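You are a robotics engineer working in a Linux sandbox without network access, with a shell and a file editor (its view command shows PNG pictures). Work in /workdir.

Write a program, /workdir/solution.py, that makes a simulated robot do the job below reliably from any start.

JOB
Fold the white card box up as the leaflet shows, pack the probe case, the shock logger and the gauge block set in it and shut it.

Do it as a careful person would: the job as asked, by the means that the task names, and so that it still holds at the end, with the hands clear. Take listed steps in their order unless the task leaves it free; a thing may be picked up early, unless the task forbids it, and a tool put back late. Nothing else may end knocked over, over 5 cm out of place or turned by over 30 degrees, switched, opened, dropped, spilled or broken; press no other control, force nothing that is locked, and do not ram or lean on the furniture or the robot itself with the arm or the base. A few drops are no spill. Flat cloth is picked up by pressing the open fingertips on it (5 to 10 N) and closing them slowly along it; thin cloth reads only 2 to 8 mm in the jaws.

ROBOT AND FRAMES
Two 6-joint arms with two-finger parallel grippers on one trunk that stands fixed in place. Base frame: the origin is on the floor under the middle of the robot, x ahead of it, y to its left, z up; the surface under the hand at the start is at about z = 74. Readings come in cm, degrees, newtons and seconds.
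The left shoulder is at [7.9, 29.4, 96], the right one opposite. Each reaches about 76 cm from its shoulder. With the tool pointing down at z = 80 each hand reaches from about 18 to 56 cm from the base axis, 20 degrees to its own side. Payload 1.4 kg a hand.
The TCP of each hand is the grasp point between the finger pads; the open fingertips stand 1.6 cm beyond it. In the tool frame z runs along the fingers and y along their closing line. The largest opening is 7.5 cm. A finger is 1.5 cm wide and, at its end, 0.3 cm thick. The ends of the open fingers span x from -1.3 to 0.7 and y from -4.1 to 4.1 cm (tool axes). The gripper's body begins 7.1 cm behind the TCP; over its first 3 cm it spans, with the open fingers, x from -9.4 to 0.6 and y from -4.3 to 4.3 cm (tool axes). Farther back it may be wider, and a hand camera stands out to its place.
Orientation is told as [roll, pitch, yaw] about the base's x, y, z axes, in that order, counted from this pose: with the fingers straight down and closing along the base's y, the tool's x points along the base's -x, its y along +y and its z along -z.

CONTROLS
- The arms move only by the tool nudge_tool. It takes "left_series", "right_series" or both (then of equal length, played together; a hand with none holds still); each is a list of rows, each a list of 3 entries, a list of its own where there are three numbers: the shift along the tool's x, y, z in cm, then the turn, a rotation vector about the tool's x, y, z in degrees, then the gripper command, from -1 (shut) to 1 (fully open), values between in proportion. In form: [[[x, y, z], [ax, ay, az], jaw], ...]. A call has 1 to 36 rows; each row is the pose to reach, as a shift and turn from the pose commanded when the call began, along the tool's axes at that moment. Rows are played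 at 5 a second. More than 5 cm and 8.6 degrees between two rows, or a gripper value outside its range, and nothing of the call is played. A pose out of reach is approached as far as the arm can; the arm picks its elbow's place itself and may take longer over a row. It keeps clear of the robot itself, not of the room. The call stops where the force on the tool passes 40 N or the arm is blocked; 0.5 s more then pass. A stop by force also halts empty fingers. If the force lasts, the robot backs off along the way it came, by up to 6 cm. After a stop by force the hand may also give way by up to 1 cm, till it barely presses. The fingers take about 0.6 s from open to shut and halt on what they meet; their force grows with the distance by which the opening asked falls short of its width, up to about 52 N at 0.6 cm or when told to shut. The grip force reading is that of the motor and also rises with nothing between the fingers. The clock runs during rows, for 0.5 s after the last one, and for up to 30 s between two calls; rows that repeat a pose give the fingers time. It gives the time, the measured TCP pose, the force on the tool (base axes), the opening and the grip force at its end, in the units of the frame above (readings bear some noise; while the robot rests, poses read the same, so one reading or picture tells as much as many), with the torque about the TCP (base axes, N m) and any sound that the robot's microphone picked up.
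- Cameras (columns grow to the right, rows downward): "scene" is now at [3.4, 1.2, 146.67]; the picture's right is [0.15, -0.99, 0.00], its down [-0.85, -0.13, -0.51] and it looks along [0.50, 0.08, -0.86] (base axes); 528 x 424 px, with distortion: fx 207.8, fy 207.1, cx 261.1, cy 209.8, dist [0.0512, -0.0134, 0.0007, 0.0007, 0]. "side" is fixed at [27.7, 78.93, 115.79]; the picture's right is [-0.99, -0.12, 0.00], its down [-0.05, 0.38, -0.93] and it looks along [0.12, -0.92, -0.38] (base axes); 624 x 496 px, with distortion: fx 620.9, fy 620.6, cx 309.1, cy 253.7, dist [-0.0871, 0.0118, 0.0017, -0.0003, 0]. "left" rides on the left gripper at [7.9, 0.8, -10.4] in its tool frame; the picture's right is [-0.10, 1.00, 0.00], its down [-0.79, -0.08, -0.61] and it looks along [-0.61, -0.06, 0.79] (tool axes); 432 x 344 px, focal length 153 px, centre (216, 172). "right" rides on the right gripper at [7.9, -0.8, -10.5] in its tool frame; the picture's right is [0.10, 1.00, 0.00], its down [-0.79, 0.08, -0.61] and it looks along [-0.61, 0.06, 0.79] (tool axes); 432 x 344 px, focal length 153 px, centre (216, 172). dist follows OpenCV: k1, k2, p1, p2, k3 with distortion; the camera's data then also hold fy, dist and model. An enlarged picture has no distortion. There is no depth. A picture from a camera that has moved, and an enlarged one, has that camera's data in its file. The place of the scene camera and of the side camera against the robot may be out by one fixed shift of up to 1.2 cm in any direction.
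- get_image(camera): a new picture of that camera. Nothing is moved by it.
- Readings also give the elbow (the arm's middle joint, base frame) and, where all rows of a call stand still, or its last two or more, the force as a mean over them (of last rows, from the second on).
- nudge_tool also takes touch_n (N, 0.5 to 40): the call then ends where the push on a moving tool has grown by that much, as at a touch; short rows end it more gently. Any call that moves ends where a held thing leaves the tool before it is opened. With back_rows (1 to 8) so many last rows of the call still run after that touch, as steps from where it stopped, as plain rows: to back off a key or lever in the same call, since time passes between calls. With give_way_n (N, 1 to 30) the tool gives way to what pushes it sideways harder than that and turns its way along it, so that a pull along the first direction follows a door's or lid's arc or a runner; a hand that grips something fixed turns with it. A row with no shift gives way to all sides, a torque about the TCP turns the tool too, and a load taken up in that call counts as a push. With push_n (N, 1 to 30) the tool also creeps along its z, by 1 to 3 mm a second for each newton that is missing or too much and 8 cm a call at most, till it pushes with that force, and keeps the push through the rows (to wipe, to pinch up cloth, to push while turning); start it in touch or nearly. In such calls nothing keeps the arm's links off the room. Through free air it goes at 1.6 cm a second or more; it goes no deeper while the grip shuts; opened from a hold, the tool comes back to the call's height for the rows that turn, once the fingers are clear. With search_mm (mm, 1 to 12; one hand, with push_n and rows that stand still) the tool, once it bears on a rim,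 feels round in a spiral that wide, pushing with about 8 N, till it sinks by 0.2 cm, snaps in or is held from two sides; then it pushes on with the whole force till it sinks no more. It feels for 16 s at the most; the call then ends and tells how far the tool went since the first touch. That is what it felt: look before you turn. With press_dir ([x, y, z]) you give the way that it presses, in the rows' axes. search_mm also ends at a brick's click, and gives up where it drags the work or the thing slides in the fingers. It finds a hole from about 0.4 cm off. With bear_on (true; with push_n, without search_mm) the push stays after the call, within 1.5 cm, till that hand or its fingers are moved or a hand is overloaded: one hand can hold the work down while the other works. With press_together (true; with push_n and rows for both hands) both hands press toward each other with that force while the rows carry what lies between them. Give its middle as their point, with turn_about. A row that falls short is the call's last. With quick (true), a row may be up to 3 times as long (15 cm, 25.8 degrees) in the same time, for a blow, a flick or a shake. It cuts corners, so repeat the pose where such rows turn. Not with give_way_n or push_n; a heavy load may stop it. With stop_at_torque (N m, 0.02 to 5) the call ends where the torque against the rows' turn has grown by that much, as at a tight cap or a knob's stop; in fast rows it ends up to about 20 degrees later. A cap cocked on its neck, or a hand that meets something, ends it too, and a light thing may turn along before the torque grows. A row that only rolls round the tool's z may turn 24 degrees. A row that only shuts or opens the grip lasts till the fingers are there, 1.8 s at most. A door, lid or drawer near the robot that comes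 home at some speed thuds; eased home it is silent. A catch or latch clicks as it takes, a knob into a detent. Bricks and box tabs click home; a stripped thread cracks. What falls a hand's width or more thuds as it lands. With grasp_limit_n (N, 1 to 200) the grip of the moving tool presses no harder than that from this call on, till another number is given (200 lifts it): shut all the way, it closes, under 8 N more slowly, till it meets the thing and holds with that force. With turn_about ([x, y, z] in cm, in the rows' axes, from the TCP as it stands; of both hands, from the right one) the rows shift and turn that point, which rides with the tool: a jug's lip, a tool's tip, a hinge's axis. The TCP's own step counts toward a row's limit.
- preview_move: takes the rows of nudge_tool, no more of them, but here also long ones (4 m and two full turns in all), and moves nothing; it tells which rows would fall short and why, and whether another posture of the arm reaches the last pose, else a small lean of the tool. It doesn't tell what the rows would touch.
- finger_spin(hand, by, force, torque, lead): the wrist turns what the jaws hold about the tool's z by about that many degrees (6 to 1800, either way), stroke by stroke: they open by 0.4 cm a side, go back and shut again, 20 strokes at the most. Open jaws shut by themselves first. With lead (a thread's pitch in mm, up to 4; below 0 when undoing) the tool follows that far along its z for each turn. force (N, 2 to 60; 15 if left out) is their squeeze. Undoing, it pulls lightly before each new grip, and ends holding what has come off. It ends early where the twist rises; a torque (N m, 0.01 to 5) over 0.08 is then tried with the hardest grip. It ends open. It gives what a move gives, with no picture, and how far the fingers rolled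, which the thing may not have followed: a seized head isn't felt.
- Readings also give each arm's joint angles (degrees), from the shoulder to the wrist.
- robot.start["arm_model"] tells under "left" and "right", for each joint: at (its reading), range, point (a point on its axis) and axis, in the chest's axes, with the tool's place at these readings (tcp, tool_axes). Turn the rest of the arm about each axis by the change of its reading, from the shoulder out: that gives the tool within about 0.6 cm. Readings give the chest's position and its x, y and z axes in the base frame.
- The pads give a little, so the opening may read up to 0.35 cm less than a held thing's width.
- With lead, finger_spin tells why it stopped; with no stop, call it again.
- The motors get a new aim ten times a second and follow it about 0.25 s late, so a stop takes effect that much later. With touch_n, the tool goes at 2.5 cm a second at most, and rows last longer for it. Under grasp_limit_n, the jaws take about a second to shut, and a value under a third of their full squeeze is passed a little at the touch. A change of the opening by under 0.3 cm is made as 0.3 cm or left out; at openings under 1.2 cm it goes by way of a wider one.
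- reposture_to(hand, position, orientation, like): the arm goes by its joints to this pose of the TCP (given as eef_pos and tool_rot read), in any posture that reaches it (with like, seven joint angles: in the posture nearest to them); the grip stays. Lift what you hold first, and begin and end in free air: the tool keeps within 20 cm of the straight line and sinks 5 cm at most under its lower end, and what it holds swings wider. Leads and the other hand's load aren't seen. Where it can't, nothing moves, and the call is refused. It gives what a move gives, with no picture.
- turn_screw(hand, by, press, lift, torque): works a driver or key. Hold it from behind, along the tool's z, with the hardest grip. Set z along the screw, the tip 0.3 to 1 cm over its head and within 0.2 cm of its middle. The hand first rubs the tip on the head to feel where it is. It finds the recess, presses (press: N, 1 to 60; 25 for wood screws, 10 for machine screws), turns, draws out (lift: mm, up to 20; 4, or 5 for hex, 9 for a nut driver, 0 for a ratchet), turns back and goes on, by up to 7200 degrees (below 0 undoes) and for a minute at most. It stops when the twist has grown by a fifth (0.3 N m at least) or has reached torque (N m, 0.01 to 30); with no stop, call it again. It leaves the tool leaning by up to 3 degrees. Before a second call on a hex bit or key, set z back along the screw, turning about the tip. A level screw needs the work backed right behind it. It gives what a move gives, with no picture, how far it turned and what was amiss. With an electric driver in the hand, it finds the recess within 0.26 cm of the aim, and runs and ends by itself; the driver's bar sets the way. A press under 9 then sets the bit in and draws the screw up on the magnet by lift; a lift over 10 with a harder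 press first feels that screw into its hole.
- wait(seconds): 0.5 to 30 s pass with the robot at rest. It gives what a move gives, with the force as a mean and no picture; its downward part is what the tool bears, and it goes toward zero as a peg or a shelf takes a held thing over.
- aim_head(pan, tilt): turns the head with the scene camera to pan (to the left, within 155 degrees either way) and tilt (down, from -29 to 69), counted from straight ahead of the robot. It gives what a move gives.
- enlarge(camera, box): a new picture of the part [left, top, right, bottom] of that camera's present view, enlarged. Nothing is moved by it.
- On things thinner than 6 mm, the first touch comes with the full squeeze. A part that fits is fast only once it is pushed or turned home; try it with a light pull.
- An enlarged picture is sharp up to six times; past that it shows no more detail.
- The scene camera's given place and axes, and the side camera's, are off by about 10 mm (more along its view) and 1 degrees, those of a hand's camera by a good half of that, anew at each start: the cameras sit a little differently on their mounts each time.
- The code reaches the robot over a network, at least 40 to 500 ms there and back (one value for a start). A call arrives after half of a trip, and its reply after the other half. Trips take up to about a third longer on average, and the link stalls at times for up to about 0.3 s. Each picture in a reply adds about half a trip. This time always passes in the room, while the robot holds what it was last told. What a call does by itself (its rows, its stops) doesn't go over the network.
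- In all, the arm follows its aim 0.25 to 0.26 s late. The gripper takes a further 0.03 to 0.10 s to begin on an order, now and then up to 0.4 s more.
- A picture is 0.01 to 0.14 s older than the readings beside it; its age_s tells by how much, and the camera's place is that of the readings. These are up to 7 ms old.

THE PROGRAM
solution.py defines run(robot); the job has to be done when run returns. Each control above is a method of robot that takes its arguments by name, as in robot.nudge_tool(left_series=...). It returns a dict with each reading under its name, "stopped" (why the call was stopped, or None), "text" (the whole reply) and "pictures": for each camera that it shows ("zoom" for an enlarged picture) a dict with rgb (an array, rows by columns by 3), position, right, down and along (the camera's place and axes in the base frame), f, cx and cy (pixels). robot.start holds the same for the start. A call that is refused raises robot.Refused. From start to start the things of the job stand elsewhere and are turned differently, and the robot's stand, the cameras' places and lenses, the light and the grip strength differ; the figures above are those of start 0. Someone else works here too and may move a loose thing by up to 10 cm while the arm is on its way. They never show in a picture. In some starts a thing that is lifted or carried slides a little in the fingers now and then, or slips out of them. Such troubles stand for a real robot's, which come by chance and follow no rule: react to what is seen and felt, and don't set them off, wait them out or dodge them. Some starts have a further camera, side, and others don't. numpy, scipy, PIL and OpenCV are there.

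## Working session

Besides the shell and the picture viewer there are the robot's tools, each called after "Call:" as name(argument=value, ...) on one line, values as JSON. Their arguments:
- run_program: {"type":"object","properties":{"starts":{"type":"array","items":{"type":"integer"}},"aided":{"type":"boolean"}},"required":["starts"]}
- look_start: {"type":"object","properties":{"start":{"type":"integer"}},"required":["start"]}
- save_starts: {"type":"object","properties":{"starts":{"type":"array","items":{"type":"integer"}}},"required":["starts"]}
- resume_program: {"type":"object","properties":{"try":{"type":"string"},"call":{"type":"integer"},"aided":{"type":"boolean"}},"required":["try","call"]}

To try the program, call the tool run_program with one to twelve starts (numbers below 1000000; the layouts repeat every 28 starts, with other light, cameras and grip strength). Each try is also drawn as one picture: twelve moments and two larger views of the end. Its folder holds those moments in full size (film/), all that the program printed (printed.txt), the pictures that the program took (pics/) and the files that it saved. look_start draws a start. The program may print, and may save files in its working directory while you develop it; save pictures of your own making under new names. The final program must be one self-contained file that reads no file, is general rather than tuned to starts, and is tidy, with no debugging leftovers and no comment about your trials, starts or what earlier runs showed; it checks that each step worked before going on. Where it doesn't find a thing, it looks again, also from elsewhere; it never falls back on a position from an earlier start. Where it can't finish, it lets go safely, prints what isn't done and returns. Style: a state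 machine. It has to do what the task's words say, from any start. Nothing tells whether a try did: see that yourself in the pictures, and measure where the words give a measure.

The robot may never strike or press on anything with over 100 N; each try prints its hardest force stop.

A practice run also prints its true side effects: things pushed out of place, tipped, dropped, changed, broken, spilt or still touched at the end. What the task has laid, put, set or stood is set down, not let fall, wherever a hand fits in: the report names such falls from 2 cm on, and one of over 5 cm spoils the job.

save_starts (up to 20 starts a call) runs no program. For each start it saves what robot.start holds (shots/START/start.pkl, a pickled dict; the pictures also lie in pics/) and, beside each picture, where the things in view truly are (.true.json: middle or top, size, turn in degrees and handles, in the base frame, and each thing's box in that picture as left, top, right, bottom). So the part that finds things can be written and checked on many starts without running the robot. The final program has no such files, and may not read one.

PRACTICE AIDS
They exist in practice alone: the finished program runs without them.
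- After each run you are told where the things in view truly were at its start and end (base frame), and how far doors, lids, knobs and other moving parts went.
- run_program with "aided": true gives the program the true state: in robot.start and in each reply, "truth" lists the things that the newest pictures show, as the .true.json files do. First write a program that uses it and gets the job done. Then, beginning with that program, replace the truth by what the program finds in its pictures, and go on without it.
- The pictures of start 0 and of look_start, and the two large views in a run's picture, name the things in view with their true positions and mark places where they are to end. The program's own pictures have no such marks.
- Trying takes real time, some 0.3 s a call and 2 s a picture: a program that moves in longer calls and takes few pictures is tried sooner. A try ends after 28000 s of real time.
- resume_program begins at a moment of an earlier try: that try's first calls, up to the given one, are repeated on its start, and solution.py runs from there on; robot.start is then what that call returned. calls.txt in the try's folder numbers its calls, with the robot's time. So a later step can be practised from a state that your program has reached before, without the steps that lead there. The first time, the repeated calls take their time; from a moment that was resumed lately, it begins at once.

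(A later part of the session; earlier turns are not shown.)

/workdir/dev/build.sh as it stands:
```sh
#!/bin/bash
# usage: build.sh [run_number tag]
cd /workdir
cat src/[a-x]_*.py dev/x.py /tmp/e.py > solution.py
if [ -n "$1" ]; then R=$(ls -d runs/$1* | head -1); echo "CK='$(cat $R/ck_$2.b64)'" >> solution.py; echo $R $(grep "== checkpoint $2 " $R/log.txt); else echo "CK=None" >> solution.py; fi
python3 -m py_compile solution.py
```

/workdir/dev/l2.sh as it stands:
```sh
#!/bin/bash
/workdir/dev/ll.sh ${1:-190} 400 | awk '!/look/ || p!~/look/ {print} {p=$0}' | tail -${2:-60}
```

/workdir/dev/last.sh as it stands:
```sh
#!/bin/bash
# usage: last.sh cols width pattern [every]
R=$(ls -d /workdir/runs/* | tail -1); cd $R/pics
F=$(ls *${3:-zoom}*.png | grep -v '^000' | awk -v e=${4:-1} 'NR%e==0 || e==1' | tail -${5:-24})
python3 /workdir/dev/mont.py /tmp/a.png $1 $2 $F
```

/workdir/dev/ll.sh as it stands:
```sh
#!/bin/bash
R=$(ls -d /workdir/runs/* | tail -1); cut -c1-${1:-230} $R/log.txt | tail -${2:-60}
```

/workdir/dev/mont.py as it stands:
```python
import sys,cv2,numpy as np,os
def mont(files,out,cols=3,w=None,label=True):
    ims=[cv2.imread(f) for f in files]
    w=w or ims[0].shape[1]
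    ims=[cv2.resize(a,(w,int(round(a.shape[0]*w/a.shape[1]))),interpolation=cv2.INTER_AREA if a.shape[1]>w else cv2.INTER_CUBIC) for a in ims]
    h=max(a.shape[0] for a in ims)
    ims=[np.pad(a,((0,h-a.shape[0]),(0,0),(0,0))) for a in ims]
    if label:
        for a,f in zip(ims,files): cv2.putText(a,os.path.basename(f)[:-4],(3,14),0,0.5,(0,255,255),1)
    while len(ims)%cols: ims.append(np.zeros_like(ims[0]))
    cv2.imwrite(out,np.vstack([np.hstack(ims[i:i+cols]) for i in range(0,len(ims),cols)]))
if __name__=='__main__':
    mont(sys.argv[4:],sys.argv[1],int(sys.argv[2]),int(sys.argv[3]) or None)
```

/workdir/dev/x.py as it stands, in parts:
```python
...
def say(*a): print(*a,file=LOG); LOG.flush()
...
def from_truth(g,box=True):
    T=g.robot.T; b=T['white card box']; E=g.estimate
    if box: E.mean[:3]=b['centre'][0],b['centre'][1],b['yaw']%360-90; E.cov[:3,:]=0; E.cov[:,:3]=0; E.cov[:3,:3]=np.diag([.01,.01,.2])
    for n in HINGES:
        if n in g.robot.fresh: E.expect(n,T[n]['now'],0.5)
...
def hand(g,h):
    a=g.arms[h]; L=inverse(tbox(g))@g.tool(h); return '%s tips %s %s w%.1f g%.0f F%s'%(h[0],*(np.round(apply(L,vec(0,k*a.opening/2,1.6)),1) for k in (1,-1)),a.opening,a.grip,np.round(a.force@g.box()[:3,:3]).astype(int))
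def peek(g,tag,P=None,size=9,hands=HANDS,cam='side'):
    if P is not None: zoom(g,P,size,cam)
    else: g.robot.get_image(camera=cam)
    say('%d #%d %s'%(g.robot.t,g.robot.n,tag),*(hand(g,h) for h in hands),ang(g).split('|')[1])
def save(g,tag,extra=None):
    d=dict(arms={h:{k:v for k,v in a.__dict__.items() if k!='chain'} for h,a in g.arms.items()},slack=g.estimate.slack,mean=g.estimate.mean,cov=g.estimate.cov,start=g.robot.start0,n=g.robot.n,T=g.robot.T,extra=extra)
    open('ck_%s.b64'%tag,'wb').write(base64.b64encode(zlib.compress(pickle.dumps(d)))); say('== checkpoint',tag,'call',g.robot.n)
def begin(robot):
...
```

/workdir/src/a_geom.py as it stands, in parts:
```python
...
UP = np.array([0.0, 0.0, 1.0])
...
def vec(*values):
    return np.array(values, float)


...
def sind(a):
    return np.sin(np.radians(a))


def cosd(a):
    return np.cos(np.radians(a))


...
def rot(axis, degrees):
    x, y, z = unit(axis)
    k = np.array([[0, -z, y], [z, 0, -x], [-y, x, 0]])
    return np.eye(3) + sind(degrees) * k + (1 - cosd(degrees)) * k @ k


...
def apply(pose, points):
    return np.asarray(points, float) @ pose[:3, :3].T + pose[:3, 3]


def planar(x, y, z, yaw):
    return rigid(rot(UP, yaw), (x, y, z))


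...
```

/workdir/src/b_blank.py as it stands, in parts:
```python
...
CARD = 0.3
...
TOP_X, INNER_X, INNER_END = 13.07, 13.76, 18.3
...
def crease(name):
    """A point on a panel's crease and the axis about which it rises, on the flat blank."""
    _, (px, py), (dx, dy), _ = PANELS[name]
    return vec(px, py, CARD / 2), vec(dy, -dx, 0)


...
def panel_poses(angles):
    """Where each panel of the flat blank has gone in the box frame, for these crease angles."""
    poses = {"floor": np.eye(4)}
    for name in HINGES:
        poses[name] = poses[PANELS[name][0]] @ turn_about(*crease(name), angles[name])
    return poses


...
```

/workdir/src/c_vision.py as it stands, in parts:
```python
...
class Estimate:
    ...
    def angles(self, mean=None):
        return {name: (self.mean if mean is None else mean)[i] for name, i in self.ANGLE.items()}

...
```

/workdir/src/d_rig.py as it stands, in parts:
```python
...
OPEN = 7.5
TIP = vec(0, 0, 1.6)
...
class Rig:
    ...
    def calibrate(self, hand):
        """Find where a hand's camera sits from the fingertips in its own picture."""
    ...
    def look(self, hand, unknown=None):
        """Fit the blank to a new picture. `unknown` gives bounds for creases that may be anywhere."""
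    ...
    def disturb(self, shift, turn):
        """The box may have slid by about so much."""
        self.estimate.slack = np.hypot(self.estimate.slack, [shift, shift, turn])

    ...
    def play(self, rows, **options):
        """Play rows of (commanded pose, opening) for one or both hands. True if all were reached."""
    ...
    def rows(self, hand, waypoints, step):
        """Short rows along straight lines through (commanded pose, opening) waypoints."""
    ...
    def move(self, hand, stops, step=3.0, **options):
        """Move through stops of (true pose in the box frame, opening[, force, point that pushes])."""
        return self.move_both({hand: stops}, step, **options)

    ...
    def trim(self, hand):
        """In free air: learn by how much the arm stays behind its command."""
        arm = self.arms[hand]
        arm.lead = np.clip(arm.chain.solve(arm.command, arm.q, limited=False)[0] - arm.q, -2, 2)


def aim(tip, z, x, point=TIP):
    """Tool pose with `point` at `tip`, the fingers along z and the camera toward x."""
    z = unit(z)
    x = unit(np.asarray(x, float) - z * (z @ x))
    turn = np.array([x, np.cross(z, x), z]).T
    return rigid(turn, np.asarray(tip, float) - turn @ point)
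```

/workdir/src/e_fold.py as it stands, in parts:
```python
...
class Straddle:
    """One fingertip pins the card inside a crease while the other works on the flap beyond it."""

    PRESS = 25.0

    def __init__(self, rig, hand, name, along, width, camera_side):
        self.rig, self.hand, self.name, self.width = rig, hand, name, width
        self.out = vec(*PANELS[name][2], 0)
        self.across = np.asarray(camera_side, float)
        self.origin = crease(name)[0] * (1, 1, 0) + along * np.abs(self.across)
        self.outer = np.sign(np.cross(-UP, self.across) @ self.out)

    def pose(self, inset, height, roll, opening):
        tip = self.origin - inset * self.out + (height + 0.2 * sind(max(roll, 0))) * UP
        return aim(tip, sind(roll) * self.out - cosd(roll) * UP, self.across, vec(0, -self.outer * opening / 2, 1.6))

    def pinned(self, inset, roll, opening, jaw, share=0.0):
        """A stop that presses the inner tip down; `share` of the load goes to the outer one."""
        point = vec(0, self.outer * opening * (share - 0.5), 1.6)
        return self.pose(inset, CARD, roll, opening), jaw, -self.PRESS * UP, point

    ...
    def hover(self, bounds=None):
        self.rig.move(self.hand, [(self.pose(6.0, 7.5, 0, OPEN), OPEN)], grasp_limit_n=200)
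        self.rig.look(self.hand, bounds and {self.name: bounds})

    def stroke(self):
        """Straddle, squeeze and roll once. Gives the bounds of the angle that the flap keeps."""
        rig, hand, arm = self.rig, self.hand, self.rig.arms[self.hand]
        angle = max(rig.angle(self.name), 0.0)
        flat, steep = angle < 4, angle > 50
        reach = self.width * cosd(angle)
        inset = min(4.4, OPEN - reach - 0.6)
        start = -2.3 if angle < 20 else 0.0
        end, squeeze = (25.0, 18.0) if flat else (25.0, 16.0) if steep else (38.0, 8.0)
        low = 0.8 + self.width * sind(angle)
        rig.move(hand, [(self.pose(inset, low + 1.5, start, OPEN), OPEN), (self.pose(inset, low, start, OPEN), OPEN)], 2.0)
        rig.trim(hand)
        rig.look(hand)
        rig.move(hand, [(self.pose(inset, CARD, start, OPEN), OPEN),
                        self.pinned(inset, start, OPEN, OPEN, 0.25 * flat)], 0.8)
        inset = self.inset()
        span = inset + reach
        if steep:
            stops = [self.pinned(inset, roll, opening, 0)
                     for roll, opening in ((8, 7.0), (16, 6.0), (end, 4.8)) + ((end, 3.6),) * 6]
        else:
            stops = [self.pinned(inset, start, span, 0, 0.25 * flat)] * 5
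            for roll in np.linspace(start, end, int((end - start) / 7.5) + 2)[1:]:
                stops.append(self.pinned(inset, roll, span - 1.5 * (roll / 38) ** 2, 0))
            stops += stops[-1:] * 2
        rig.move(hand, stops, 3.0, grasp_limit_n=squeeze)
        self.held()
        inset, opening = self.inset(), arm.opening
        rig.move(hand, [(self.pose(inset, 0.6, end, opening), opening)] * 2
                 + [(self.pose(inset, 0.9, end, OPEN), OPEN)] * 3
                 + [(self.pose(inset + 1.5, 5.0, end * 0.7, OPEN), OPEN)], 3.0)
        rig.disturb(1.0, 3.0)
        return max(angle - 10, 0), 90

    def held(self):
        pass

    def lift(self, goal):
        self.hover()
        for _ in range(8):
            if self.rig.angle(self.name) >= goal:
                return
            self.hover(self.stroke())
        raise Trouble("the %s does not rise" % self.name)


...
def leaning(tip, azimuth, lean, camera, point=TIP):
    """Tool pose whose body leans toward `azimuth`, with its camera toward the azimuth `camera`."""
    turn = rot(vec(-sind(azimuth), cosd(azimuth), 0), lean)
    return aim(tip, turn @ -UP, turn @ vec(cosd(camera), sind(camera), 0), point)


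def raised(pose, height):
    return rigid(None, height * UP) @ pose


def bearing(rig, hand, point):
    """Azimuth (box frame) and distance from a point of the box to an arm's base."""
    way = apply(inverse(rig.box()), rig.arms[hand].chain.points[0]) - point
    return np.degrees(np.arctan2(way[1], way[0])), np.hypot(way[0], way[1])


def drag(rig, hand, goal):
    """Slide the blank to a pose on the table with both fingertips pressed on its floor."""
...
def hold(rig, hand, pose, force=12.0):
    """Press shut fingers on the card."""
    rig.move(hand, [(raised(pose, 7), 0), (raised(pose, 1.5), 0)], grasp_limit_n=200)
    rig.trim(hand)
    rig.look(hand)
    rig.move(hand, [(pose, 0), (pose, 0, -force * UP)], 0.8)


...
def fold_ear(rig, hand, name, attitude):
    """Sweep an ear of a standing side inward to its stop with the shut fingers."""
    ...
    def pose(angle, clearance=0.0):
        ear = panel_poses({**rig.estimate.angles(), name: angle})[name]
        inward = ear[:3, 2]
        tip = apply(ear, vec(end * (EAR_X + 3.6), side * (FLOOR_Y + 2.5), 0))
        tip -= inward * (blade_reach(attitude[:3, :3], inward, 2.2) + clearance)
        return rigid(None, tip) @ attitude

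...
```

```bash
cd /workdir; python3 - <<'E'
p='src/e_fold.py'; s=open(p).read()
s=s.replace("PRESS = 25.0","PRESS = 20.0")
s=s.replace("""        rig.look(hand)
        rig.move(hand, [(self.pose(inset, CARD, start, OPEN), OPEN),
                        self.pinned(inset, start, OPEN, OPEN, 0.25 * flat)], 0.8)
""","""        rig.look(hand)
        self.held('low %.1f'%inset)
        rig.move(hand, [(self.pose(inset, CARD, start, OPEN), OPEN),
                        self.pinned(inset, start, OPEN, OPEN, 0.25 * flat)], 0.8)
        self.held('press')
""").replace("self.held()","self.held('held')")
open(p,'w').write(s)
E
cat > /tmp/e.py <<'E'
def run(robot):
    g=begin(robot); rb=g.robot; h='right'; a=g.arms[h]
    Straddle.held=lambda s,t: peek(g,t,s.origin+3*s.out+UP,5,[h]) if t[0]!='l' else say(t,hand(g,h))
    rb.get_image(camera='right'); from_truth(g); say(g.calibrate(h),a.mount_shift); g.look(h)
    g.play({'left':g.rows('left',[(aim([24,34,99],[0,0,-1],[-1,0,0]),None)],4)})
    s=Straddle(g,h,'side+',-2,4.9,[-1,0,0]); s.hover()
    for k in range(4): s.hover(s.stroke())
E
dev/build.sh
```

```text
(no output)
```

Call:
run_program(starts=[0], aided=true)

```text
start 0: the program ran to its end; ended at 64 s after 43 calls; force stops 1, the hardest at 40 N; side effects: none; picture: runs/031_start0/film.png
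truly, at the start (base frame, cm): white card box middle [39.1, -13.5, 74.1], turned 180.0 degrees; probe case middle [40.9, 23.1, 75.4], turned -91.0 degrees; white card box inside top [39.1, -13.7, 74.3], turned 180.0 degrees; shock logger middle [33.2, 22.9, 75.4], turned -84.0 degrees; gauge block set middle [48.6, 23.4, 75.3], turned -86.0 degrees; white card box right front ear middle [27.6, -2.6, 74.1], turned to -0.0 degrees (shut 90.0, open 0.0); white card box right side middle [27.5, -13.4, 74.1], turned to 0.0 degrees (shut 90.0, open 0.0); white card box front wall middle [39.2, -2.9, 74.1], turned to -0.0 degrees (shut 90.0, open 0.0); white card box wall top middle [39.2, -0.1, 74.1], turned to -0.0 degrees (shut 90.0, open 0.0); goods tray middle [40.9, 23.1, 74.5], turned -88.0 degrees; white card box inner wall middle [39.2, 2.7, 74.1], turned to 0.0 degrees (shut 90.0, open 0.0); white card box right back ear middle [27.4, -24.0, 74.1], turned to 0.0 degrees (shut 90.0, open 0.0); white card box back wall middle [39.0, -24.1, 74.1], turned to -0.0 degrees (shut 90.0, open 0.0); white card box left front ear middle [50.8, -2.8, 74.1], turned to -0.0 degrees (shut 90.0, open 0.0); white card box left side middle [50.7, -13.6, 74.1], turned to 0.0 degrees (shut 90.0, open 0.0); white card box right lid wing middle [28.3, -34.4, 74.1], turned to 0.0 degrees (shut 90.0, open 0.0)
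truly, at the end (base frame, cm): white card box middle [39.9, -14.0, 74.1], turned 178.0 degrees; probe case middle [40.9, 23.1, 75.4], turned -91.0 degrees; white card box inside top [39.9, -14.2, 74.3], turned 178.0 degrees; shock logger middle [33.2, 22.9, 75.4], turned -84.0 degrees; gauge block set middle [48.6, 23.4, 75.3], turned -86.0 degrees; white card box right side middle [28.4, -13.7, 74.8], turned to 14.1 degrees (shut 90.0, open 0.0); white card box right back ear middle [28.1, -24.2, 74.8], turned to 0.2 degrees (shut 90.0, open 0.0); white card box back wall middle [39.6, -24.6, 74.2], turned to 0.1 degrees (shut 90.0, open 0.0); white card box right front ear middle [28.7, -2.9, 74.7], turned to 0.1 degrees (shut 90.0, open 0.0); white card box front wall middle [40.2, -3.4, 74.2], turned to 0.2 degrees (shut 90.0, open 0.0); white card box wall top middle [40.3, -0.6, 74.2], turned to -0.0 degrees (shut 90.0, open 0.0); white card box left side middle [51.5, -14.3, 74.2], turned to 1.0 degrees (shut 90.0, open 0.0); white card box inner wall middle [40.4, 2.2, 74.2], turned to -0.0 degrees (shut 90.0, open 0.0); white card box right lid wing middle [28.7, -34.7, 74.2], turned to 0.8 degrees (shut 90.0, open 0.0); white card box left back ear middle [51.2, -24.9, 74.2], turned to 0.4 degrees (shut 90.0, open 0.0); white card box lid middle [39.3, -34.7, 74.2], turned to -0.1 degrees (shut 90.0, open 0.0)
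truly, parts that move: white card box right front ear turns from 90 (shut) to 0 (open) degrees: -0 at the start, -0 to 0.1 on the way, 0.1 at the end; white card box right side turns from 90 (shut) to 0 (open) degrees: 0 at the start, 0 to 50.5 on the way, 14.1 at the end; white card box front wall turns from 90 (shut) to 0 (open) degrees: -0 at the start, -0 to 0.3 on the way, 0.2 at the end; white card box wall top turns from 90 (shut) to 0 (open) degrees: -0 at the start, -0 to -0 on the way, -0 at the end; white card box inner wall turns from 90 (shut) to 0 (open) degrees: 0 at the start, 0 to 0 on the way, -0 at the end; white card box right back ear turns from 90 (shut) to 0 (open) degrees: 0 at the start, 0 to 0.2 on the way, 0.2 at the end; white card box back wall turns from 90 (shut) to 0 (open) degrees: -0 at the start, -0.2 to 0.2 on the way, 0.1 at the end; white card box left front ear turns from 90 (shut) to 0 (open) degrees: -0 at the start, -0 to -0 on the way, -0 at the end
```

```bash
cd /workdir; dev/l2.sh; dev/last.sh 4 300 zoom 1 8
```

```text
True [-0.37  0.   -0.16]
0 #3 look r m0.97/281 box 39.1 -13.5 y90 t0 (+0.0 +0.0 +0)| 
low 2.0 r tips [-1.9 14.4  0.7] [-2.   6.9  1. ] w7.5 g0 F[ 0 -1  2]
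11 #11 press r tips [-1.9 14.8  0. ] [-1.9  7.3  0.3] w7.5 g0 F[ 1  0 22]  
15 #13 held r tips [-2.  13.1  2.8] [-2.   8.2  0.4] w5.4 g0 F[ 1  1 19]  s+=14(0)
19 #16 look r m0.97/151 box 38.8 -13.5 y90 t0 (+0.1 +0.2 +0)| s+=14
low 2.2 r tips [-1.8 14.5  1.7] [-1.8  7.   2.1] w7.5 g0 F[ 0 -1  1]
25 #20 press r tips [-1.9 14.6 -0. ] [-1.9  7.1  0.2] w7.5 g0 F[ 2  2 22]  s+=14
29 #22 held r tips [-1.9 12.6  3.5] [-1.9  9.1  0.5] w4.5 g2 F[ 1  0 17]  s+=50(16)
33 #25 look r m0.96/160 box 39.6 -13.7 y89 t0 (+0.0 +0.3 +1)| s+=27(30)
low 2.7 r tips [-1.9 13.8  3.2] [-1.8  6.4  3.2] w7.5 g0 F[0 0 2]
39 #29 press r tips [-2.  14.   0.2] [-1.9  6.6  0.2] w7.5 g0 F[ 1  1 20]  s+=27
   >> stopped in row 13 (right hand): the force on the tool passed its limit at 40 N (the readings are from after the stop); the commanded pose is now the measured one
43 #31 held r tips [-1.7 11.8  3.8] [-1.8  8.9  1.2] w3.9 g0 F[ 1  0 17]  s+=36(29)
48 #34 look r m0.94/151 box 40.0 -14.1 y89 t0 (+0.0 +0.2 +0)| s+=36
low 3.1 r tips [-1.7 13.   3.1] [-1.6  5.5  3.4] w7.5 g0 F[0 0 1]
53 #38 press r tips [-1.9 13.7  0.2] [-1.8  6.2  0.1] w7.5 g0 F[-3  3 24]  s+=1(38)
58 #40 held r tips [-1.5  7.1  1. ] [-1.5  6.3  0.4] w1.0 g0 F[ 0 -1 14]  s+=14(38)
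63 #43 look r m0.96/164 box 39.9 -14.0 y88 t0 (-0.0 +0.3 +1)| s+=14(31)
```

View /tmp/a.png

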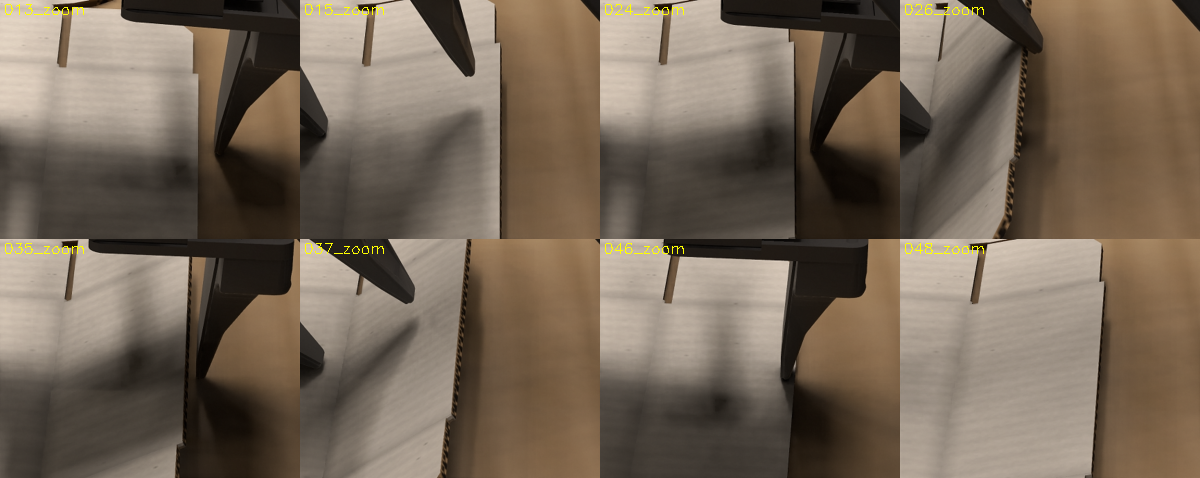

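```bash
cd /workdir; python3 - <<'E'
p='src/e_fold.py'; s=open(p).read()
a=s.index("    def stroke(self):"); b=s.index("    def lift(self, goal):")
s=s[:a]+'''    def stroke(self):
        """Straddle the flap, squeeze it and roll about the inner tip, once."""
        rig, hand, arm = self.rig, self.hand, self.rig.arms[self.hand]
        angle = max(rig.angle(self.name) + self.slope(), 0.0)
        flat, steep = angle < 4, angle > 50
        reach = self.width * cosd(angle)
        inset = min(4.4, OPEN - reach - (0.7 if flat else 1.1))
        start = -2.3 if angle < 20 else 0.0
        end, squeeze = (25.0, 18.0) if flat else (25.0, 20.0) if steep else (38.0, 11.0)
        low = 0.8 + self.width * sind(angle)
        rig.move(hand, [(self.pose(inset, low + 2.0, start, OPEN), OPEN), (self.pose(inset, low, start, OPEN), OPEN)], 2.0)
        rig.trim(hand)
        rig.look(hand)
        down = self.pinned(inset, start, OPEN, OPEN, 0.25 * flat)
        rig.move(hand, [(self.pose(inset, CARD, start, OPEN), OPEN), down], 0.8)
        inset = self.inset()
        span = inset + reach
        if steep:
            stops = [self.pinned(inset, roll, opening, 0)
                     for roll, opening in ((8, 7.0), (16, 6.0), (end, 4.8)) + ((end, 3.4),) * 6]
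        else:
            stops = [(down[0], 0, *down[2:]), self.pinned(inset, start, span, 0, 0.25 * flat)]
            for roll in np.linspace(start, end, int((end - start) / 7.5) + 2)[1:]:
                stops.append(self.pinned(inset, roll, span - 1.5 * (roll / 38) ** 2, 0))
            stops += stops[-1:]
        whole = rig.move(hand, stops, 3.0, grasp_limit_n=squeeze)
        self.held('held')
        if whole and 18 < angle <= 50 and arm.opening > 1:
            inset = self.inset()
            rig.move(hand, [self.pinned(inset, end, opening, 0) for opening in (3.5, 2.5) + (1.5,) * 5],
                     3.0, grasp_limit_n=30)
            self.held('pinched')
        inset, opening = self.inset(), arm.opening
        rig.move(hand, [(self.pose(inset, 0.6, end, opening), opening)] * 2
                 + [(self.pose(inset, 0.9, end, OPEN), OPEN)] * 3
                 + [(self.pose(inset + 1.5, 5.0, end * 0.7, OPEN), OPEN)], 3.0)
        rig.disturb(1.0, 3.0)
        return 0, 90

    def slope(self):
        return self.rig.angle("top") if self.name == "inner" else 0.0

'''+s[b:]
s=s.replace("PRESS = 20.0","PRESS = 18.0").replace("if self.rig.angle(self.name) >= goal:","if self.rig.angle(self.name) + self.slope() >= goal:")
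open(p,'w').write(s)
E
cat > /tmp/e.py <<'E'
def run(robot):
    g=begin(robot); rb=g.robot; h='right'; a=g.arms[h]
    Straddle.held=lambda s,t: peek(g,t,s.origin+UP,7,[h])
    fold_ear.held=lambda n: peek(g,'ear',crease(n)[0]+[0,9*(1 if '+' in n else -1),2],8)
    rb.get_image(camera='right'); from_truth(g); say(g.calibrate(h),a.mount_shift); g.look(h)
    say(g.calibrate('left'),g.arms['left'].mount_shift); g.look('left')
    g.play({'left':g.rows('left',[(aim([24,34,99],[0,0,-1],[-1,0,0]),None)],4)})
    Straddle(g,h,'side+',-2,4.9,[-1,0,0]).lift(70)
    Straddle(g,h,'side-',-2,4.9,[-1,0,0]).lift(70)
    drag(g,h,planar(38,-14,74,90))
    save(g,'sides')
    Straddle(g,h,'inner',2,4.6,[0,1,0]).lift(22)
    save(g,'inner')
    hold(g,'right',leaning([-6,0,CARD],180,30,120))
    save(g,'hold')
    for n in ('front ear+','front ear-'):
        az,d=bearing(g,'left',vec(10,0,0))
        fold_ear(g,'left',n,leaning([0,0,0],az,25,az))
    save(g,'ears')
E
dev/build.sh
```

```text
(no output)
```

Call:
run_program(starts=[0], aided=true)

```text
start 0: the program ran to its end; ended at 292 s after 144 calls; force stops 1, the hardest at 40 N; side effects: cal box is still touched; picture: runs/032_start0/film.png
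truly, at the start (base frame, cm): white card box middle [39.1, -13.5, 74.1], turned 180.0 degrees; probe case middle [40.9, 23.1, 75.4], turned -91.0 degrees; white card box inside top [39.1, -13.7, 74.3], turned 180.0 degrees; shock logger middle [33.2, 22.9, 75.4], turned -84.0 degrees; gauge block set middle [48.6, 23.4, 75.3], turned -86.0 degrees; white card box right front ear middle [27.6, -2.6, 74.1], turned to -0.0 degrees (shut 90.0, open 0.0); white card box right side middle [27.5, -13.4, 74.1], turned to 0.0 degrees (shut 90.0, open 0.0); white card box front wall middle [39.2, -2.9, 74.1], turned to -0.0 degrees (shut 90.0, open 0.0); white card box wall top middle [39.2, -0.1, 74.1], turned to -0.0 degrees (shut 90.0, open 0.0); goods tray middle [40.9, 23.1, 74.5], turned -88.0 degrees; white card box inner wall middle [39.2, 2.7, 74.1], turned to 0.0 degrees (shut 90.0, open 0.0); white card box right back ear middle [27.4, -24.0, 74.1], turned to 0.0 degrees (shut 90.0, open 0.0); white card box back wall middle [39.0, -24.1, 74.1], turned to -0.0 degrees (shut 90.0, open 0.0); white card box left front ear middle [50.8, -2.8, 74.1], turned to -0.0 degrees (shut 90.0, open 0.0); white card box left side middle [50.7, -13.6, 74.1], turned to 0.0 degrees (shut 90.0, open 0.0); white card box right lid wing middle [28.3, -34.4, 74.1], turned to 0.0 degrees (shut 90.0, open 0.0)
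truly, at the end (base frame, cm): white card box middle [40.9, -15.4, 74.1], turned 179.0 degrees; probe case middle [40.9, 23.1, 75.4], turned -91.0 degrees; white card box inside top [40.9, -15.6, 74.3], turned 179.0 degrees; shock logger middle [33.2, 22.9, 75.4], turned -84.0 degrees; gauge block set middle [48.6, 23.4, 75.3], turned -86.0 degrees; white card box back wall middle [40.8, -26.0, 74.1], turned to 0.1 degrees (shut 90.0, open 0.0); white card box left front ear middle [48.6, -6.8, 77.5], turned to 72.9 degrees (shut 90.0, open 0.0); white card box left back ear middle [50.9, -26.1, 76.4], turned to -0.1 degrees (shut 90.0, open 0.0); white card box right back ear middle [30.6, -25.8, 76.4], turned to 0.1 degrees (shut 90.0, open 0.0); white card box front wall middle [41.1, -4.8, 74.1], turned to -0.0 degrees (shut 90.0, open 0.0); white card box left side middle [51.1, -15.5, 76.4], turned to 66.0 degrees (shut 90.0, open 0.0); white card box wall top middle [41.1, -2.0, 74.3], turned to 20.2 degrees (shut 90.0, open 0.0); white card box right side middle [30.7, -15.2, 76.4], turned to 65.0 degrees (shut 90.0, open 0.0); white card box inner wall middle [41.1, 0.6, 75.2], turned to 0.1 degrees (shut 90.0, open 0.0); white card box lid middle [40.6, -36.1, 74.2], turned to -0.1 degrees (shut 90.0, open 0.0); white card box right front ear middle [33.3, -6.5, 77.5], turned to 69.9 degrees (shut 90.0, open 0.0)
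truly, parts that move: white card box right front ear turns from 90 (shut) to 0 (open) degrees: -0 at the start, -0 to 130.9 on the way, 69.9 at the end; white card box right side turns from 90 (shut) to 0 (open) degrees: 0 at the start, 0 to 126.4 on the way, 65 at the end; white card box front wall turns from 90 (shut) to 0 (open) degrees: -0 at the start, -0.2 to 0.4 on the way, -0 at the end; white card box wall top turns from 90 (shut) to 0 (open) degrees: -0 at the start, -0.1 to 43.9 on the way, 20.2 at the end; white card box inner wall turns from 90 (shut) to 0 (open) degrees: 0 at the start, -1.3 to 12.6 on the way, 0.1 at the end; white card box right back ear turns from 90 (shut) to 0 (open) degrees: 0 at the start, 0 to 0.1 on the way, 0.1 at the end; white card box back wall turns from 90 (shut) to 0 (open) degrees: -0 at the start, -0.1 to 0.5 on the way, 0.1 at the end; white card box left front ear turns from 90 (shut) to 0 (open) degrees: -0 at the start, -0 to 136.7 on the way, 72.9 at the end
```

```bash
cd /workdir; dev/l2.sh
```

```text
True [-0.37  0.   -0.16]
0 #3 look r m0.97/281 box 39.1 -13.5 y90 t0 (+0.0 +0.0 +0)| 
True [ 0.9  -0.2  -1.07]
0 #5 look l m0.96/258 box 39.1 -13.5 y90 t0 (+0.0 -0.0 +0)| 
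19 #14 held r tips [-2.1 13.   2.9] [-2.1  8.2  0.5] w5.3 g0 F[ 1  2 18]  s+=12(0)
24 #17 look r m0.96/155 box 38.6 -13.5 y90 t0 (+0.0 +0.2 +0)| s+=12
37 #22 held r tips [-1.8 12.6  3.4] [-1.8  9.1  0.6] w4.5 g13 F[ 3 -4 15]  s+=52(12)
42 #25 look r m0.96/152 box 39.0 -13.7 y90 t0 (+0.1 +0.3 +0)| s+=26
55 #30 held r tips [-1.7 12.2  3.1] [-1.7  9.   0.5] w4.1 g3 F[ 1  2 16]  s+=69(27)
   >> stopped in row 7 (right hand): the force on the tool passed its limit at 40 N (the readings are from after the stop); the commanded pose is now the measured one
58 #32 pinched r tips [-1.7  9.3  1.6] [-1.7  9.1  1.4] w0.3 g13 F[ 1 -2 21]  s+=126(27)
62 #35 look r m0.95/121 box 39.2 -13.8 y89 t0 (-0.1 +0.2 +1)| s+=66
71 #40 held r tips [-1.6  8.8  1.7] [-1.6  6.1  0.4] w3.0 g3 F[ 1  0 15]  s+=120(68)
75 #43 look r m0.96/151 box 42.3 -14.2 y88 t0 (-0.1 +0.2 +0)| s+=67
85 #48 held r tips [-1.7  9.2  1.4] [-1.7  7.5  0.5] w1.9 g3 F[ 2  0 16]  s+=117(69)
89 #51 look r m0.96/141 box 43.9 -14.5 y87 t0 (-0.2 +0.3 +1)| s+=68
105 #58 held r tips [-1.8 -7.4 -0.2] [ -1.7 -11.8   1.8] w4.9 g0 F[ 0  2 16]  s+=68 s-=13(0)
109 #61 look r m0.96/137 box 44.1 -14.3 y87 t0 (+0.1 +0.5 +0)| s+=68 s-=13(4)
123 #66 held r tips [-1.6 -8.7  0. ] [ -1.6 -12.1   2.8] w4.4 g5 F[ 0  2 18]  s+=67 s-=55(5)
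128 #69 look r m0.94/124 box 44.3 -14.2 y87 t0 (+0.4 +0.7 +0)| s+=67 s-=30
142 #74 held r tips [-1.7 -7.3  0. ] [-1.7 -9.   1.2] w2.1 g0 F[ 1  3 21]  s+=67 s-=121(33)
145 #76 pinched r tips [-1.8 -8.1  0. ] [-1.8 -8.3  0.2] w0.2 g32 F[ 0  5 22]  s+=67 s-=130(33)
150 #79 look r m0.95/100 box 44.5 -14.3 y87 t0 (+0.4 +0.7 +0)| s+=67 s-=73
== checkpoint sides call 95
187 #97 look r m0.86/143 box 40.4 -14.1 y90 t0 (-0.4 +0.5 +0)| s+=67 s-=72
200 #102 held r tips [16.8  2.5  2.1] [12.3  2.6 -0.1] w5.0 g0 F[-2  2 17]  T=4(0) s+=67 s-=72
205 #105 look r m0.85/142 box 40.5 -14.0 y90 t0 (-0.5 +0.3 +0)| T=4(0) I=-1(4) s+=67 s-=72
218 #110 held r tips [15.7  2.9  2.4] [12.5  2.9 -0.2] w4.1 g0 F[ 1  0 15]  T=7(0) I=-1(4) s+=67 s-=72
223 #113 look r m0.83/139 box 40.7 -14.1 y89 t0 (-0.5 +0.3 +0)| T=7(0) I=-1(5) s+=67 s-=72
236 #118 held r tips [17.   2.8  2.9] [13.2  2.9 -0.2] w4.9 g14 F[ 1  2 16]  T=35(0) I=13(5) s+=67 s-=72
241 #121 look r m0.81/130 box 40.8 -14.7 y89 t0 (-0.6 +0.2 +0)| T=14(0) I=-1(13) s+=67 s-=72
255 #126 held r tips [16.8  2.9  2.8] [13.1  3.  -0.2] w4.8 g13 F[ 3  0 16]  T=44(0) I=12 s+=67 s-=72
260 #129 look r m0.80/125 box 40.9 -15.4 y89 t0 (-0.5 +0.1 +0)| T=20(0) I=0(23) s+=67 s-=72
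== checkpoint inner call 129
264 #131 look r m0.97/139 box 40.9 -15.4 y89 t0 (-0.3 +0.2 +1)| T=20(0) I=0?(22) s+=67 s-=72
== checkpoint hold call 132
271 #134 look l m0.81/124 box 40.9 -15.4 y89 t0 (-0.2 +0.0 +1)| T=20(0) I=0(22) s+=67 s-=72
276 #136 ear l tips [5.8 8.  3.1] [5.8 8.  3.1] w0.0 g37 F[2 0 1] r tips [-5.9  0.1  0.3] [-5.9  0.1  0.3] w0.0 g40 F[-1  0 12]  T=20(0) I=0(22) s+=67 fe+=131(0) s-=72
279 #138 look l m0.86/159 box 40.9 -15.4 y89 t0 (-0.1 +0.1 +1)| T=20(0) I=0(22) s+=65(69) fe+=70 s-=72
288 #142 ear l tips [ 6.1 -7.5  2.9] [ 6.1 -7.5  2.9] w0.0 g37 F[6 6 1] r tips [-6.   0.1  0.3] [-6.   0.1  0.3] w0.0 g40 F[-1  0 12]  T=20(0) I=0(22) s+=65(69) fe+=70 s-=66(74) fe-=136(0)
291 #144 look l m0.85/119 box 40.9 -15.4 y89 t0 (-0.2 +0.2 +1)| T=20(0) I=0(23) s+=65(69) fe+=70 s-=66(74) fe-=73
== checkpoint ears call 144
```

```bash
cd /workdir
cat >> src/e_fold.py <<'E'


def roll_front(rig, hand, pitch=15.0):
    """Raise the front wall, roll its inner wall over the ears and squeeze the tabs home."""
    hook = rig.angle("top") + rig.angle("inner")

    def pose(front, hook, lean, opening, offset=(0, 0)):
        inner = panel_poses({**rig.estimate.angles(), "front": front, "top": hook / 2, "inner": hook / 2})["inner"]
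        tip = apply(inner, vec(INNER_X + 2.9, 0, 0)) + vec(offset[0], 0, offset[1])
        turn = rot((0, 1, 0), lean) @ rot((-1, 0, 0), pitch)
        back = 0.27 * (opening == 0)
        return aim(tip, turn @ -UP, turn @ vec(0, 1, 0), vec(0, inner_finger * (opening / 2 + back), 1.6)), opening

    inner_finger = -np.sign(np.cross(-UP, (0, 1, 0))[0])
    low = 0.45 - pose(0, hook, 45, 0)[0][2, 3] + 1.6 * cosd(45)
    rig.move(hand, [pose(0, hook, 45, 0, (4, 9)), pose(0, hook, 45, 0, (2.6, 2.5))], grasp_limit_n=200)
    rig.trim(hand)
    rig.look(hand)
    rig.move(hand, [pose(0, hook, 45, 0, (2.6, low)), pose(0, hook, 45, 0, (0.6, low))], 0.8)
    roll_front.held("under")
    rig.move(hand, [pose(f, hook + 28 * min(1, f / 50), 45 - f / 5, 0) for f in (8, 18, 30, 45)], 1.2)
    roll_front.held("45")
    rig.move(hand, [pose(f, hook + 28 * min(1, f / 50), 45 - f / 5, 0) for f in (60, 75, 90)], 1.2)
    roll_front.held("up")
    rig.move(hand, [pose(90, 52, 22, w) for w in (1.5, 3, 4.5)] + [pose(90, 70, 18, 5.0), pose(90, 90, 12, 5.0)], 1.0)
    roll_front.held("90")
    rig.move(hand, [pose(90, 110, 8, 4.4), pose(90, 130, 4, 3.4)], 0.7)
    roll_front.held("130")
    rig.move(hand, [pose(90, 150, 0, 2.3), pose(90, 165, 0, 1.6)], 0.5)
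    roll_front.held("165")
    rig.move(hand, [pose(90, 180, 0, 1.0)] + [(pose(90, 180, 0, 1.0)[0], 0)] * 3, 0.5)
    roll_front.held("180")
    rig.move(hand, [(pose(90, 180, 0, 1.0)[0], 3)] * 2 + [(raised(pose(90, 180, 0, 1.0)[0], 7), 3)], 1.5)
    roll_front.held("free")
E
cat > /tmp/e.py <<'E'
def run(robot):
    g=begin(robot); rb=g.robot
    roll_front.held=lambda t: peek(g,t,vec(9,0,4),12,['left'])
    roll_front(g,'left')
    save(g,'front')
E
dev/build.sh 032 ears
```

```text
runs/032_start0 == checkpoint ears call 144
```

Call:
resume_program(try="032_start0", call=144, aided=true)

```text
start 0: the program ran to its end; ended at 317 s after 19 calls; force stops 1, the hardest at 40 N; side effects: cal box is still touched; cal box inner is still touched; picture: runs/033_start0/film.png
truly, at the start (base frame, cm): white card box middle [39.1, -13.5, 74.1], turned 180.0 degrees; probe case middle [40.9, 23.1, 75.4], turned -91.0 degrees; white card box inside top [39.1, -13.7, 74.3], turned 180.0 degrees; shock logger middle [33.2, 22.9, 75.4], turned -84.0 degrees; gauge block set middle [48.6, 23.4, 75.3], turned -86.0 degrees; white card box right front ear middle [27.6, -2.6, 74.1], turned to -0.0 degrees (shut 90.0, open 0.0); white card box right side middle [27.5, -13.4, 74.1], turned to 0.0 degrees (shut 90.0, open 0.0); white card box front wall middle [39.2, -2.9, 74.1], turned to -0.0 degrees (shut 90.0, open 0.0); white card box wall top middle [39.2, -0.1, 74.1], turned to -0.0 degrees (shut 90.0, open 0.0); goods tray middle [40.9, 23.1, 74.5], turned -88.0 degrees; white card box inner wall middle [39.2, 2.7, 74.1], turned to 0.0 degrees (shut 90.0, open 0.0); white card box right back ear middle [27.4, -24.0, 74.1], turned to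 0.0 degrees (shut 90.0, open 0.0); white card box back wall middle [39.0, -24.1, 74.1], turned to -0.0 degrees (shut 90.0, open 0.0); white card box left front ear middle [50.8, -2.8, 74.1], turned to -0.0 degrees (shut 90.0, open 0.0); white card box left side middle [50.7, -13.6, 74.1], turned to 0.0 degrees (shut 90.0, open 0.0); white card box right lid wing middle [28.3, -34.4, 74.1], turned to 0.0 degrees (shut 90.0, open 0.0)
truly, at the end (base frame, cm): white card box middle [40.9, -15.4, 74.1], turned 179.0 degrees; probe case middle [40.9, 23.1, 75.4], turned -91.0 degrees; white card box inside top [40.9, -15.6, 74.3], turned 179.0 degrees; shock logger middle [33.2, 22.9, 75.4], turned -84.0 degrees; gauge block set middle [48.6, 23.4, 75.3], turned -86.0 degrees; white card box inner wall middle [41.0, -8.2, 81.7], turned to 2.7 degrees (shut 90.0, open 0.0); white card box back wall middle [40.8, -26.0, 74.1], turned to 0.1 degrees (shut 90.0, open 0.0); white card box wall top middle [41.0, -6.9, 79.3], turned to 32.2 degrees (shut 90.0, open 0.0); white card box front wall middle [41.0, -7.0, 76.6], turned to 84.3 degrees (shut 90.0, open 0.0); white card box right front ear middle [33.7, -7.5, 77.5], turned to 90.0 degrees (shut 90.0, open 0.0); white card box left back ear middle [50.7, -26.1, 76.5], turned to -0.1 degrees (shut 90.0, open 0.0); white card box right back ear middle [30.7, -25.8, 76.4], turned to 0.1 degrees (shut 90.0, open 0.0); white card box left front ear middle [48.2, -7.6, 77.4], turned to 89.1 degrees (shut 90.0, open 0.0); white card box left side middle [50.9, -15.5, 76.5], turned to 71.2 degrees (shut 90.0, open 0.0); white card box right side middle [30.8, -15.2, 76.4], turned to 68.3 degrees (shut 90.0, open 0.0); white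 card box lid middle [40.6, -36.1, 74.2], turned to -0.1 degrees (shut 90.0, open 0.0)
truly, parts that move: white card box right front ear turns from 90 (shut) to 0 (open) degrees: -0 at the start, -0 to 130.9 on the way, 90 at the end; white card box right side turns from 90 (shut) to 0 (open) degrees: 0 at the start, 0 to 126.4 on the way, 68.3 at the end; white card box front wall turns from 90 (shut) to 0 (open) degrees: -0 at the start, -0.2 to 98.8 on the way, 84.3 at the end; white card box wall top turns from 90 (shut) to 0 (open) degrees: -0 at the start, -0.1 to 51.3 on the way, 32.2 at the end; white card box inner wall turns from 90 (shut) to 0 (open) degrees: 0 at the start, -1.3 to 12.6 on the way, 2.7 at the end; white card box right back ear turns from 90 (shut) to 0 (open) degrees: 0 at the start, 0 to 0.1 on the way, 0.1 at the end; white card box back wall turns from 90 (shut) to 0 (open) degrees: -0 at the start, -0.1 to 0.5 on the way, 0.1 at the end; white card box left front ear turns from 90 (shut) to 0 (open) degrees: -0 at the start, -0 to 136.7 on the way, 89.1 at the end
```

```bash
cd /workdir; dev/l2.sh; dev/last.sh 4 350 zoom 1 8
```

```text
294 #146 look l m0.67/125 box 40.9 -15.4 y89 t0 (+0.0 +0.1 +1)| T=20(0) I=0(23) s+=65(69) fe+=70 s-=66(74) fe-=73
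297 #149 under l tips [17.3  0.5  0.3] [17.3  0.5  0.3] w0.0 g37 F[ 1 -2  0]  T=20(0) I=0(23) s+=65(69) fe+=70 s-=66(74) fe-=73
301 #151 45 l tips [14.   0.5  5.1] [14.   0.5  5.1] w0.0 g37 F[5 3 1]  F=17(0) T=46(0) I=9(23) s+=65(69) fe+=70 s-=66(74) fe-=73
303 #153 up l tips [6.4 0.3 7.6] [6.4 0.3 7.6] w0.0 g38 F[4 3 2]  F=85(0) T=39(0) I=7(23) s+=63(69) fe+=96(71) s-=66(74) fe-=96(71)
306 #155 90 l tips [9.1 0.2 6. ] [4.3 0.1 7.2] w5.0 g0 F[-2 -2  5]  F=98(0) T=42(0) I=9(23) s+=68 fe+=119(71) s-=70(74) fe-=119(71)
308 #157 130 l tips [7.6 0.1 6.1] [4.2 0.  6.5] w3.4 g0 F[4 4 7]  F=99(0) T=47(0) I=11(23) s+=71 fe+=124(71) s-=71 fe-=124(71)
310 #159 165 l tips [ 6.3 -0.2  6. ] [ 4.7 -0.2  6.2] w1.6 g0 F[ 1  1 11]  F=99(0) T=50(0) I=12(23) s+=72 fe+=127(71) s-=72 fe-=127(71)
313 #161 180 l tips [ 5.1 -0.4  6.1] [ 5.1 -0.4  6.1] w0.0 g36 F[-2  0 10]  F=98(0) T=51(0) I=11(23) s+=72(69) fe+=126(71) s-=72 fe-=126(71)
316 #163 free l tips [9.9 0.6 8.7] [6.9 0.5 8.6] w3.0 g0 F[-4 -5  0]  F=84(0) T=32(0) I=3(23) s+=68 fe+=90(71) s-=71 fe-=89(71)
== checkpoint front call 163
```

View /tmp/a.png

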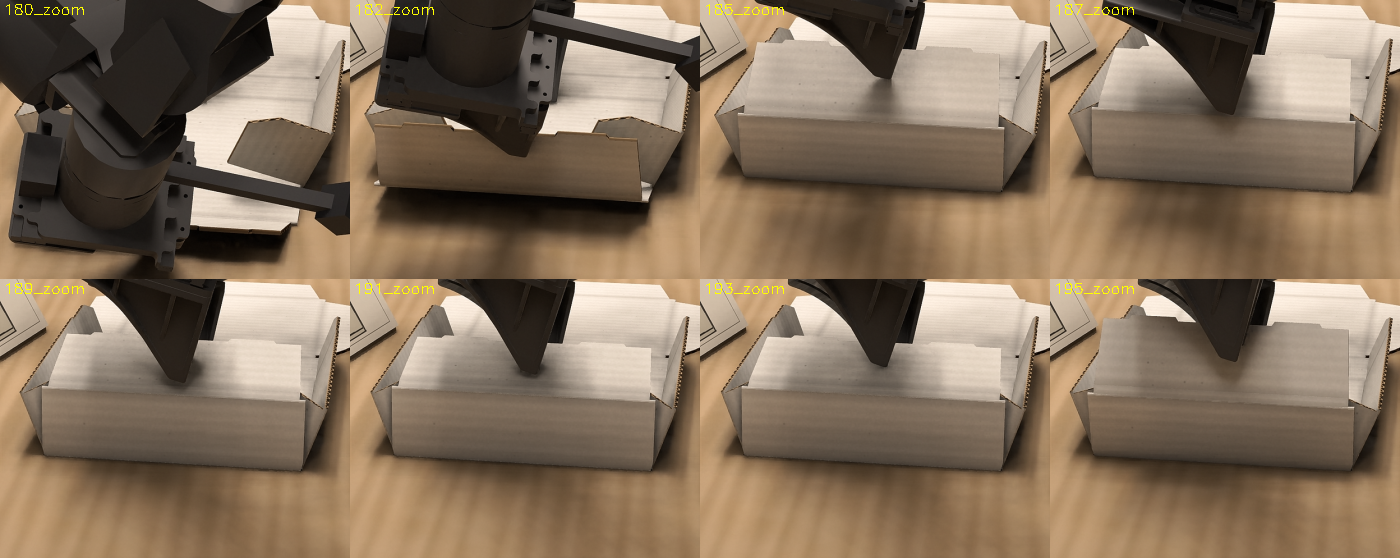

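```bash
cd /workdir
python3 - <<'E'
p='src/e_fold.py'; s=open(p).read()
a=s.index("def roll_front(")
s=s[:a]+'''def roll_front(rig, hand, pitch=15.0):
    """Raise the front wall, roll its inner wall over the ears and squeeze the tabs home."""
    hook = rig.angle("top") + rig.angle("inner")
    inner_finger = -np.sign(np.cross(-UP, (0, 1, 0))[0])

    def stop(front, hook, lean, opening, push=0.0, offset=(0, 0)):
        top = min(0.75 * hook, 90)
        inner = panel_poses({**rig.estimate.angles(), "front": front, "top": top, "inner": hook - top})["inner"]
        tip = apply(inner, vec(INNER_X + 2.9, 0, 0)) + vec(offset[0], 0, offset[1])
        turn = rot((0, 1, 0), lean) @ rot((-1, 0, 0), pitch)
        point = vec(0, inner_finger * (opening / 2 + 0.27 * (opening == 0)), 1.6)
        return aim(tip, turn @ -UP, turn @ vec(0, 1, 0), point), opening, push * inner[:3, 2], point

    low = 0.45 - apply(stop(0, hook, 45, 0)[0], TIP)[2]
    rig.move(hand, [stop(0, hook, 45, 0, 0, (4, 9)), stop(0, hook, 45, 0, 0, (2.6, 2.5))], grasp_limit_n=200)
    rig.trim(hand)
    rig.look(hand)
    rig.move(hand, [stop(0, hook, 45, 0, 0, (2.6, low)), stop(0, hook, 45, 0, 0, (0.6, low))], 0.8)
    for tag, series in (
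            ("60", [(4, 35, 45, 0, 1), (10, 45, 43, 0, 2), (22, 60, 40, 0, 2.5)]),
            ("90", [(36, 75, 36, 0, 2.5), (48, 90, 30, 0, 3)]),
            ("105", [(54, 98, 26, 3, 3), (58, 106, 24, 5.5, 4)]),
            ("120", [(66, 120, 22, 5.5, 6)]),
            ("135", [(73, 135, 18, 4.5, 7)]),
            ("150", [(81, 150, 10, 3.0, 7)]),
            ("165", [(87, 165, 4, 1.9, 5)]),
            ("180", [(90, 180, 0, 1.0, 0)])):
        stops = [stop(*a) for a in series]
        rig.move(hand, stops, 0.7)
        roll_front.held(tag + ' %s' % apply(stops[-1][0], stops[-1][3]).round(1))
    end = stop(90, 180, 0, 1.0)[0]
    rig.move(hand, [(end, 0, -5 * UP)] * 4, 0.5)
    roll_front.held("shut")
    rig.move(hand, [(end, 3)] * 2 + [(raised(end, 7), 3)], 1.5)
    roll_front.held("free")
'''
open(p,'w').write(s)
E
dev/build.sh 032 ears
```

```text
runs/032_start0 == checkpoint ears call 144
```

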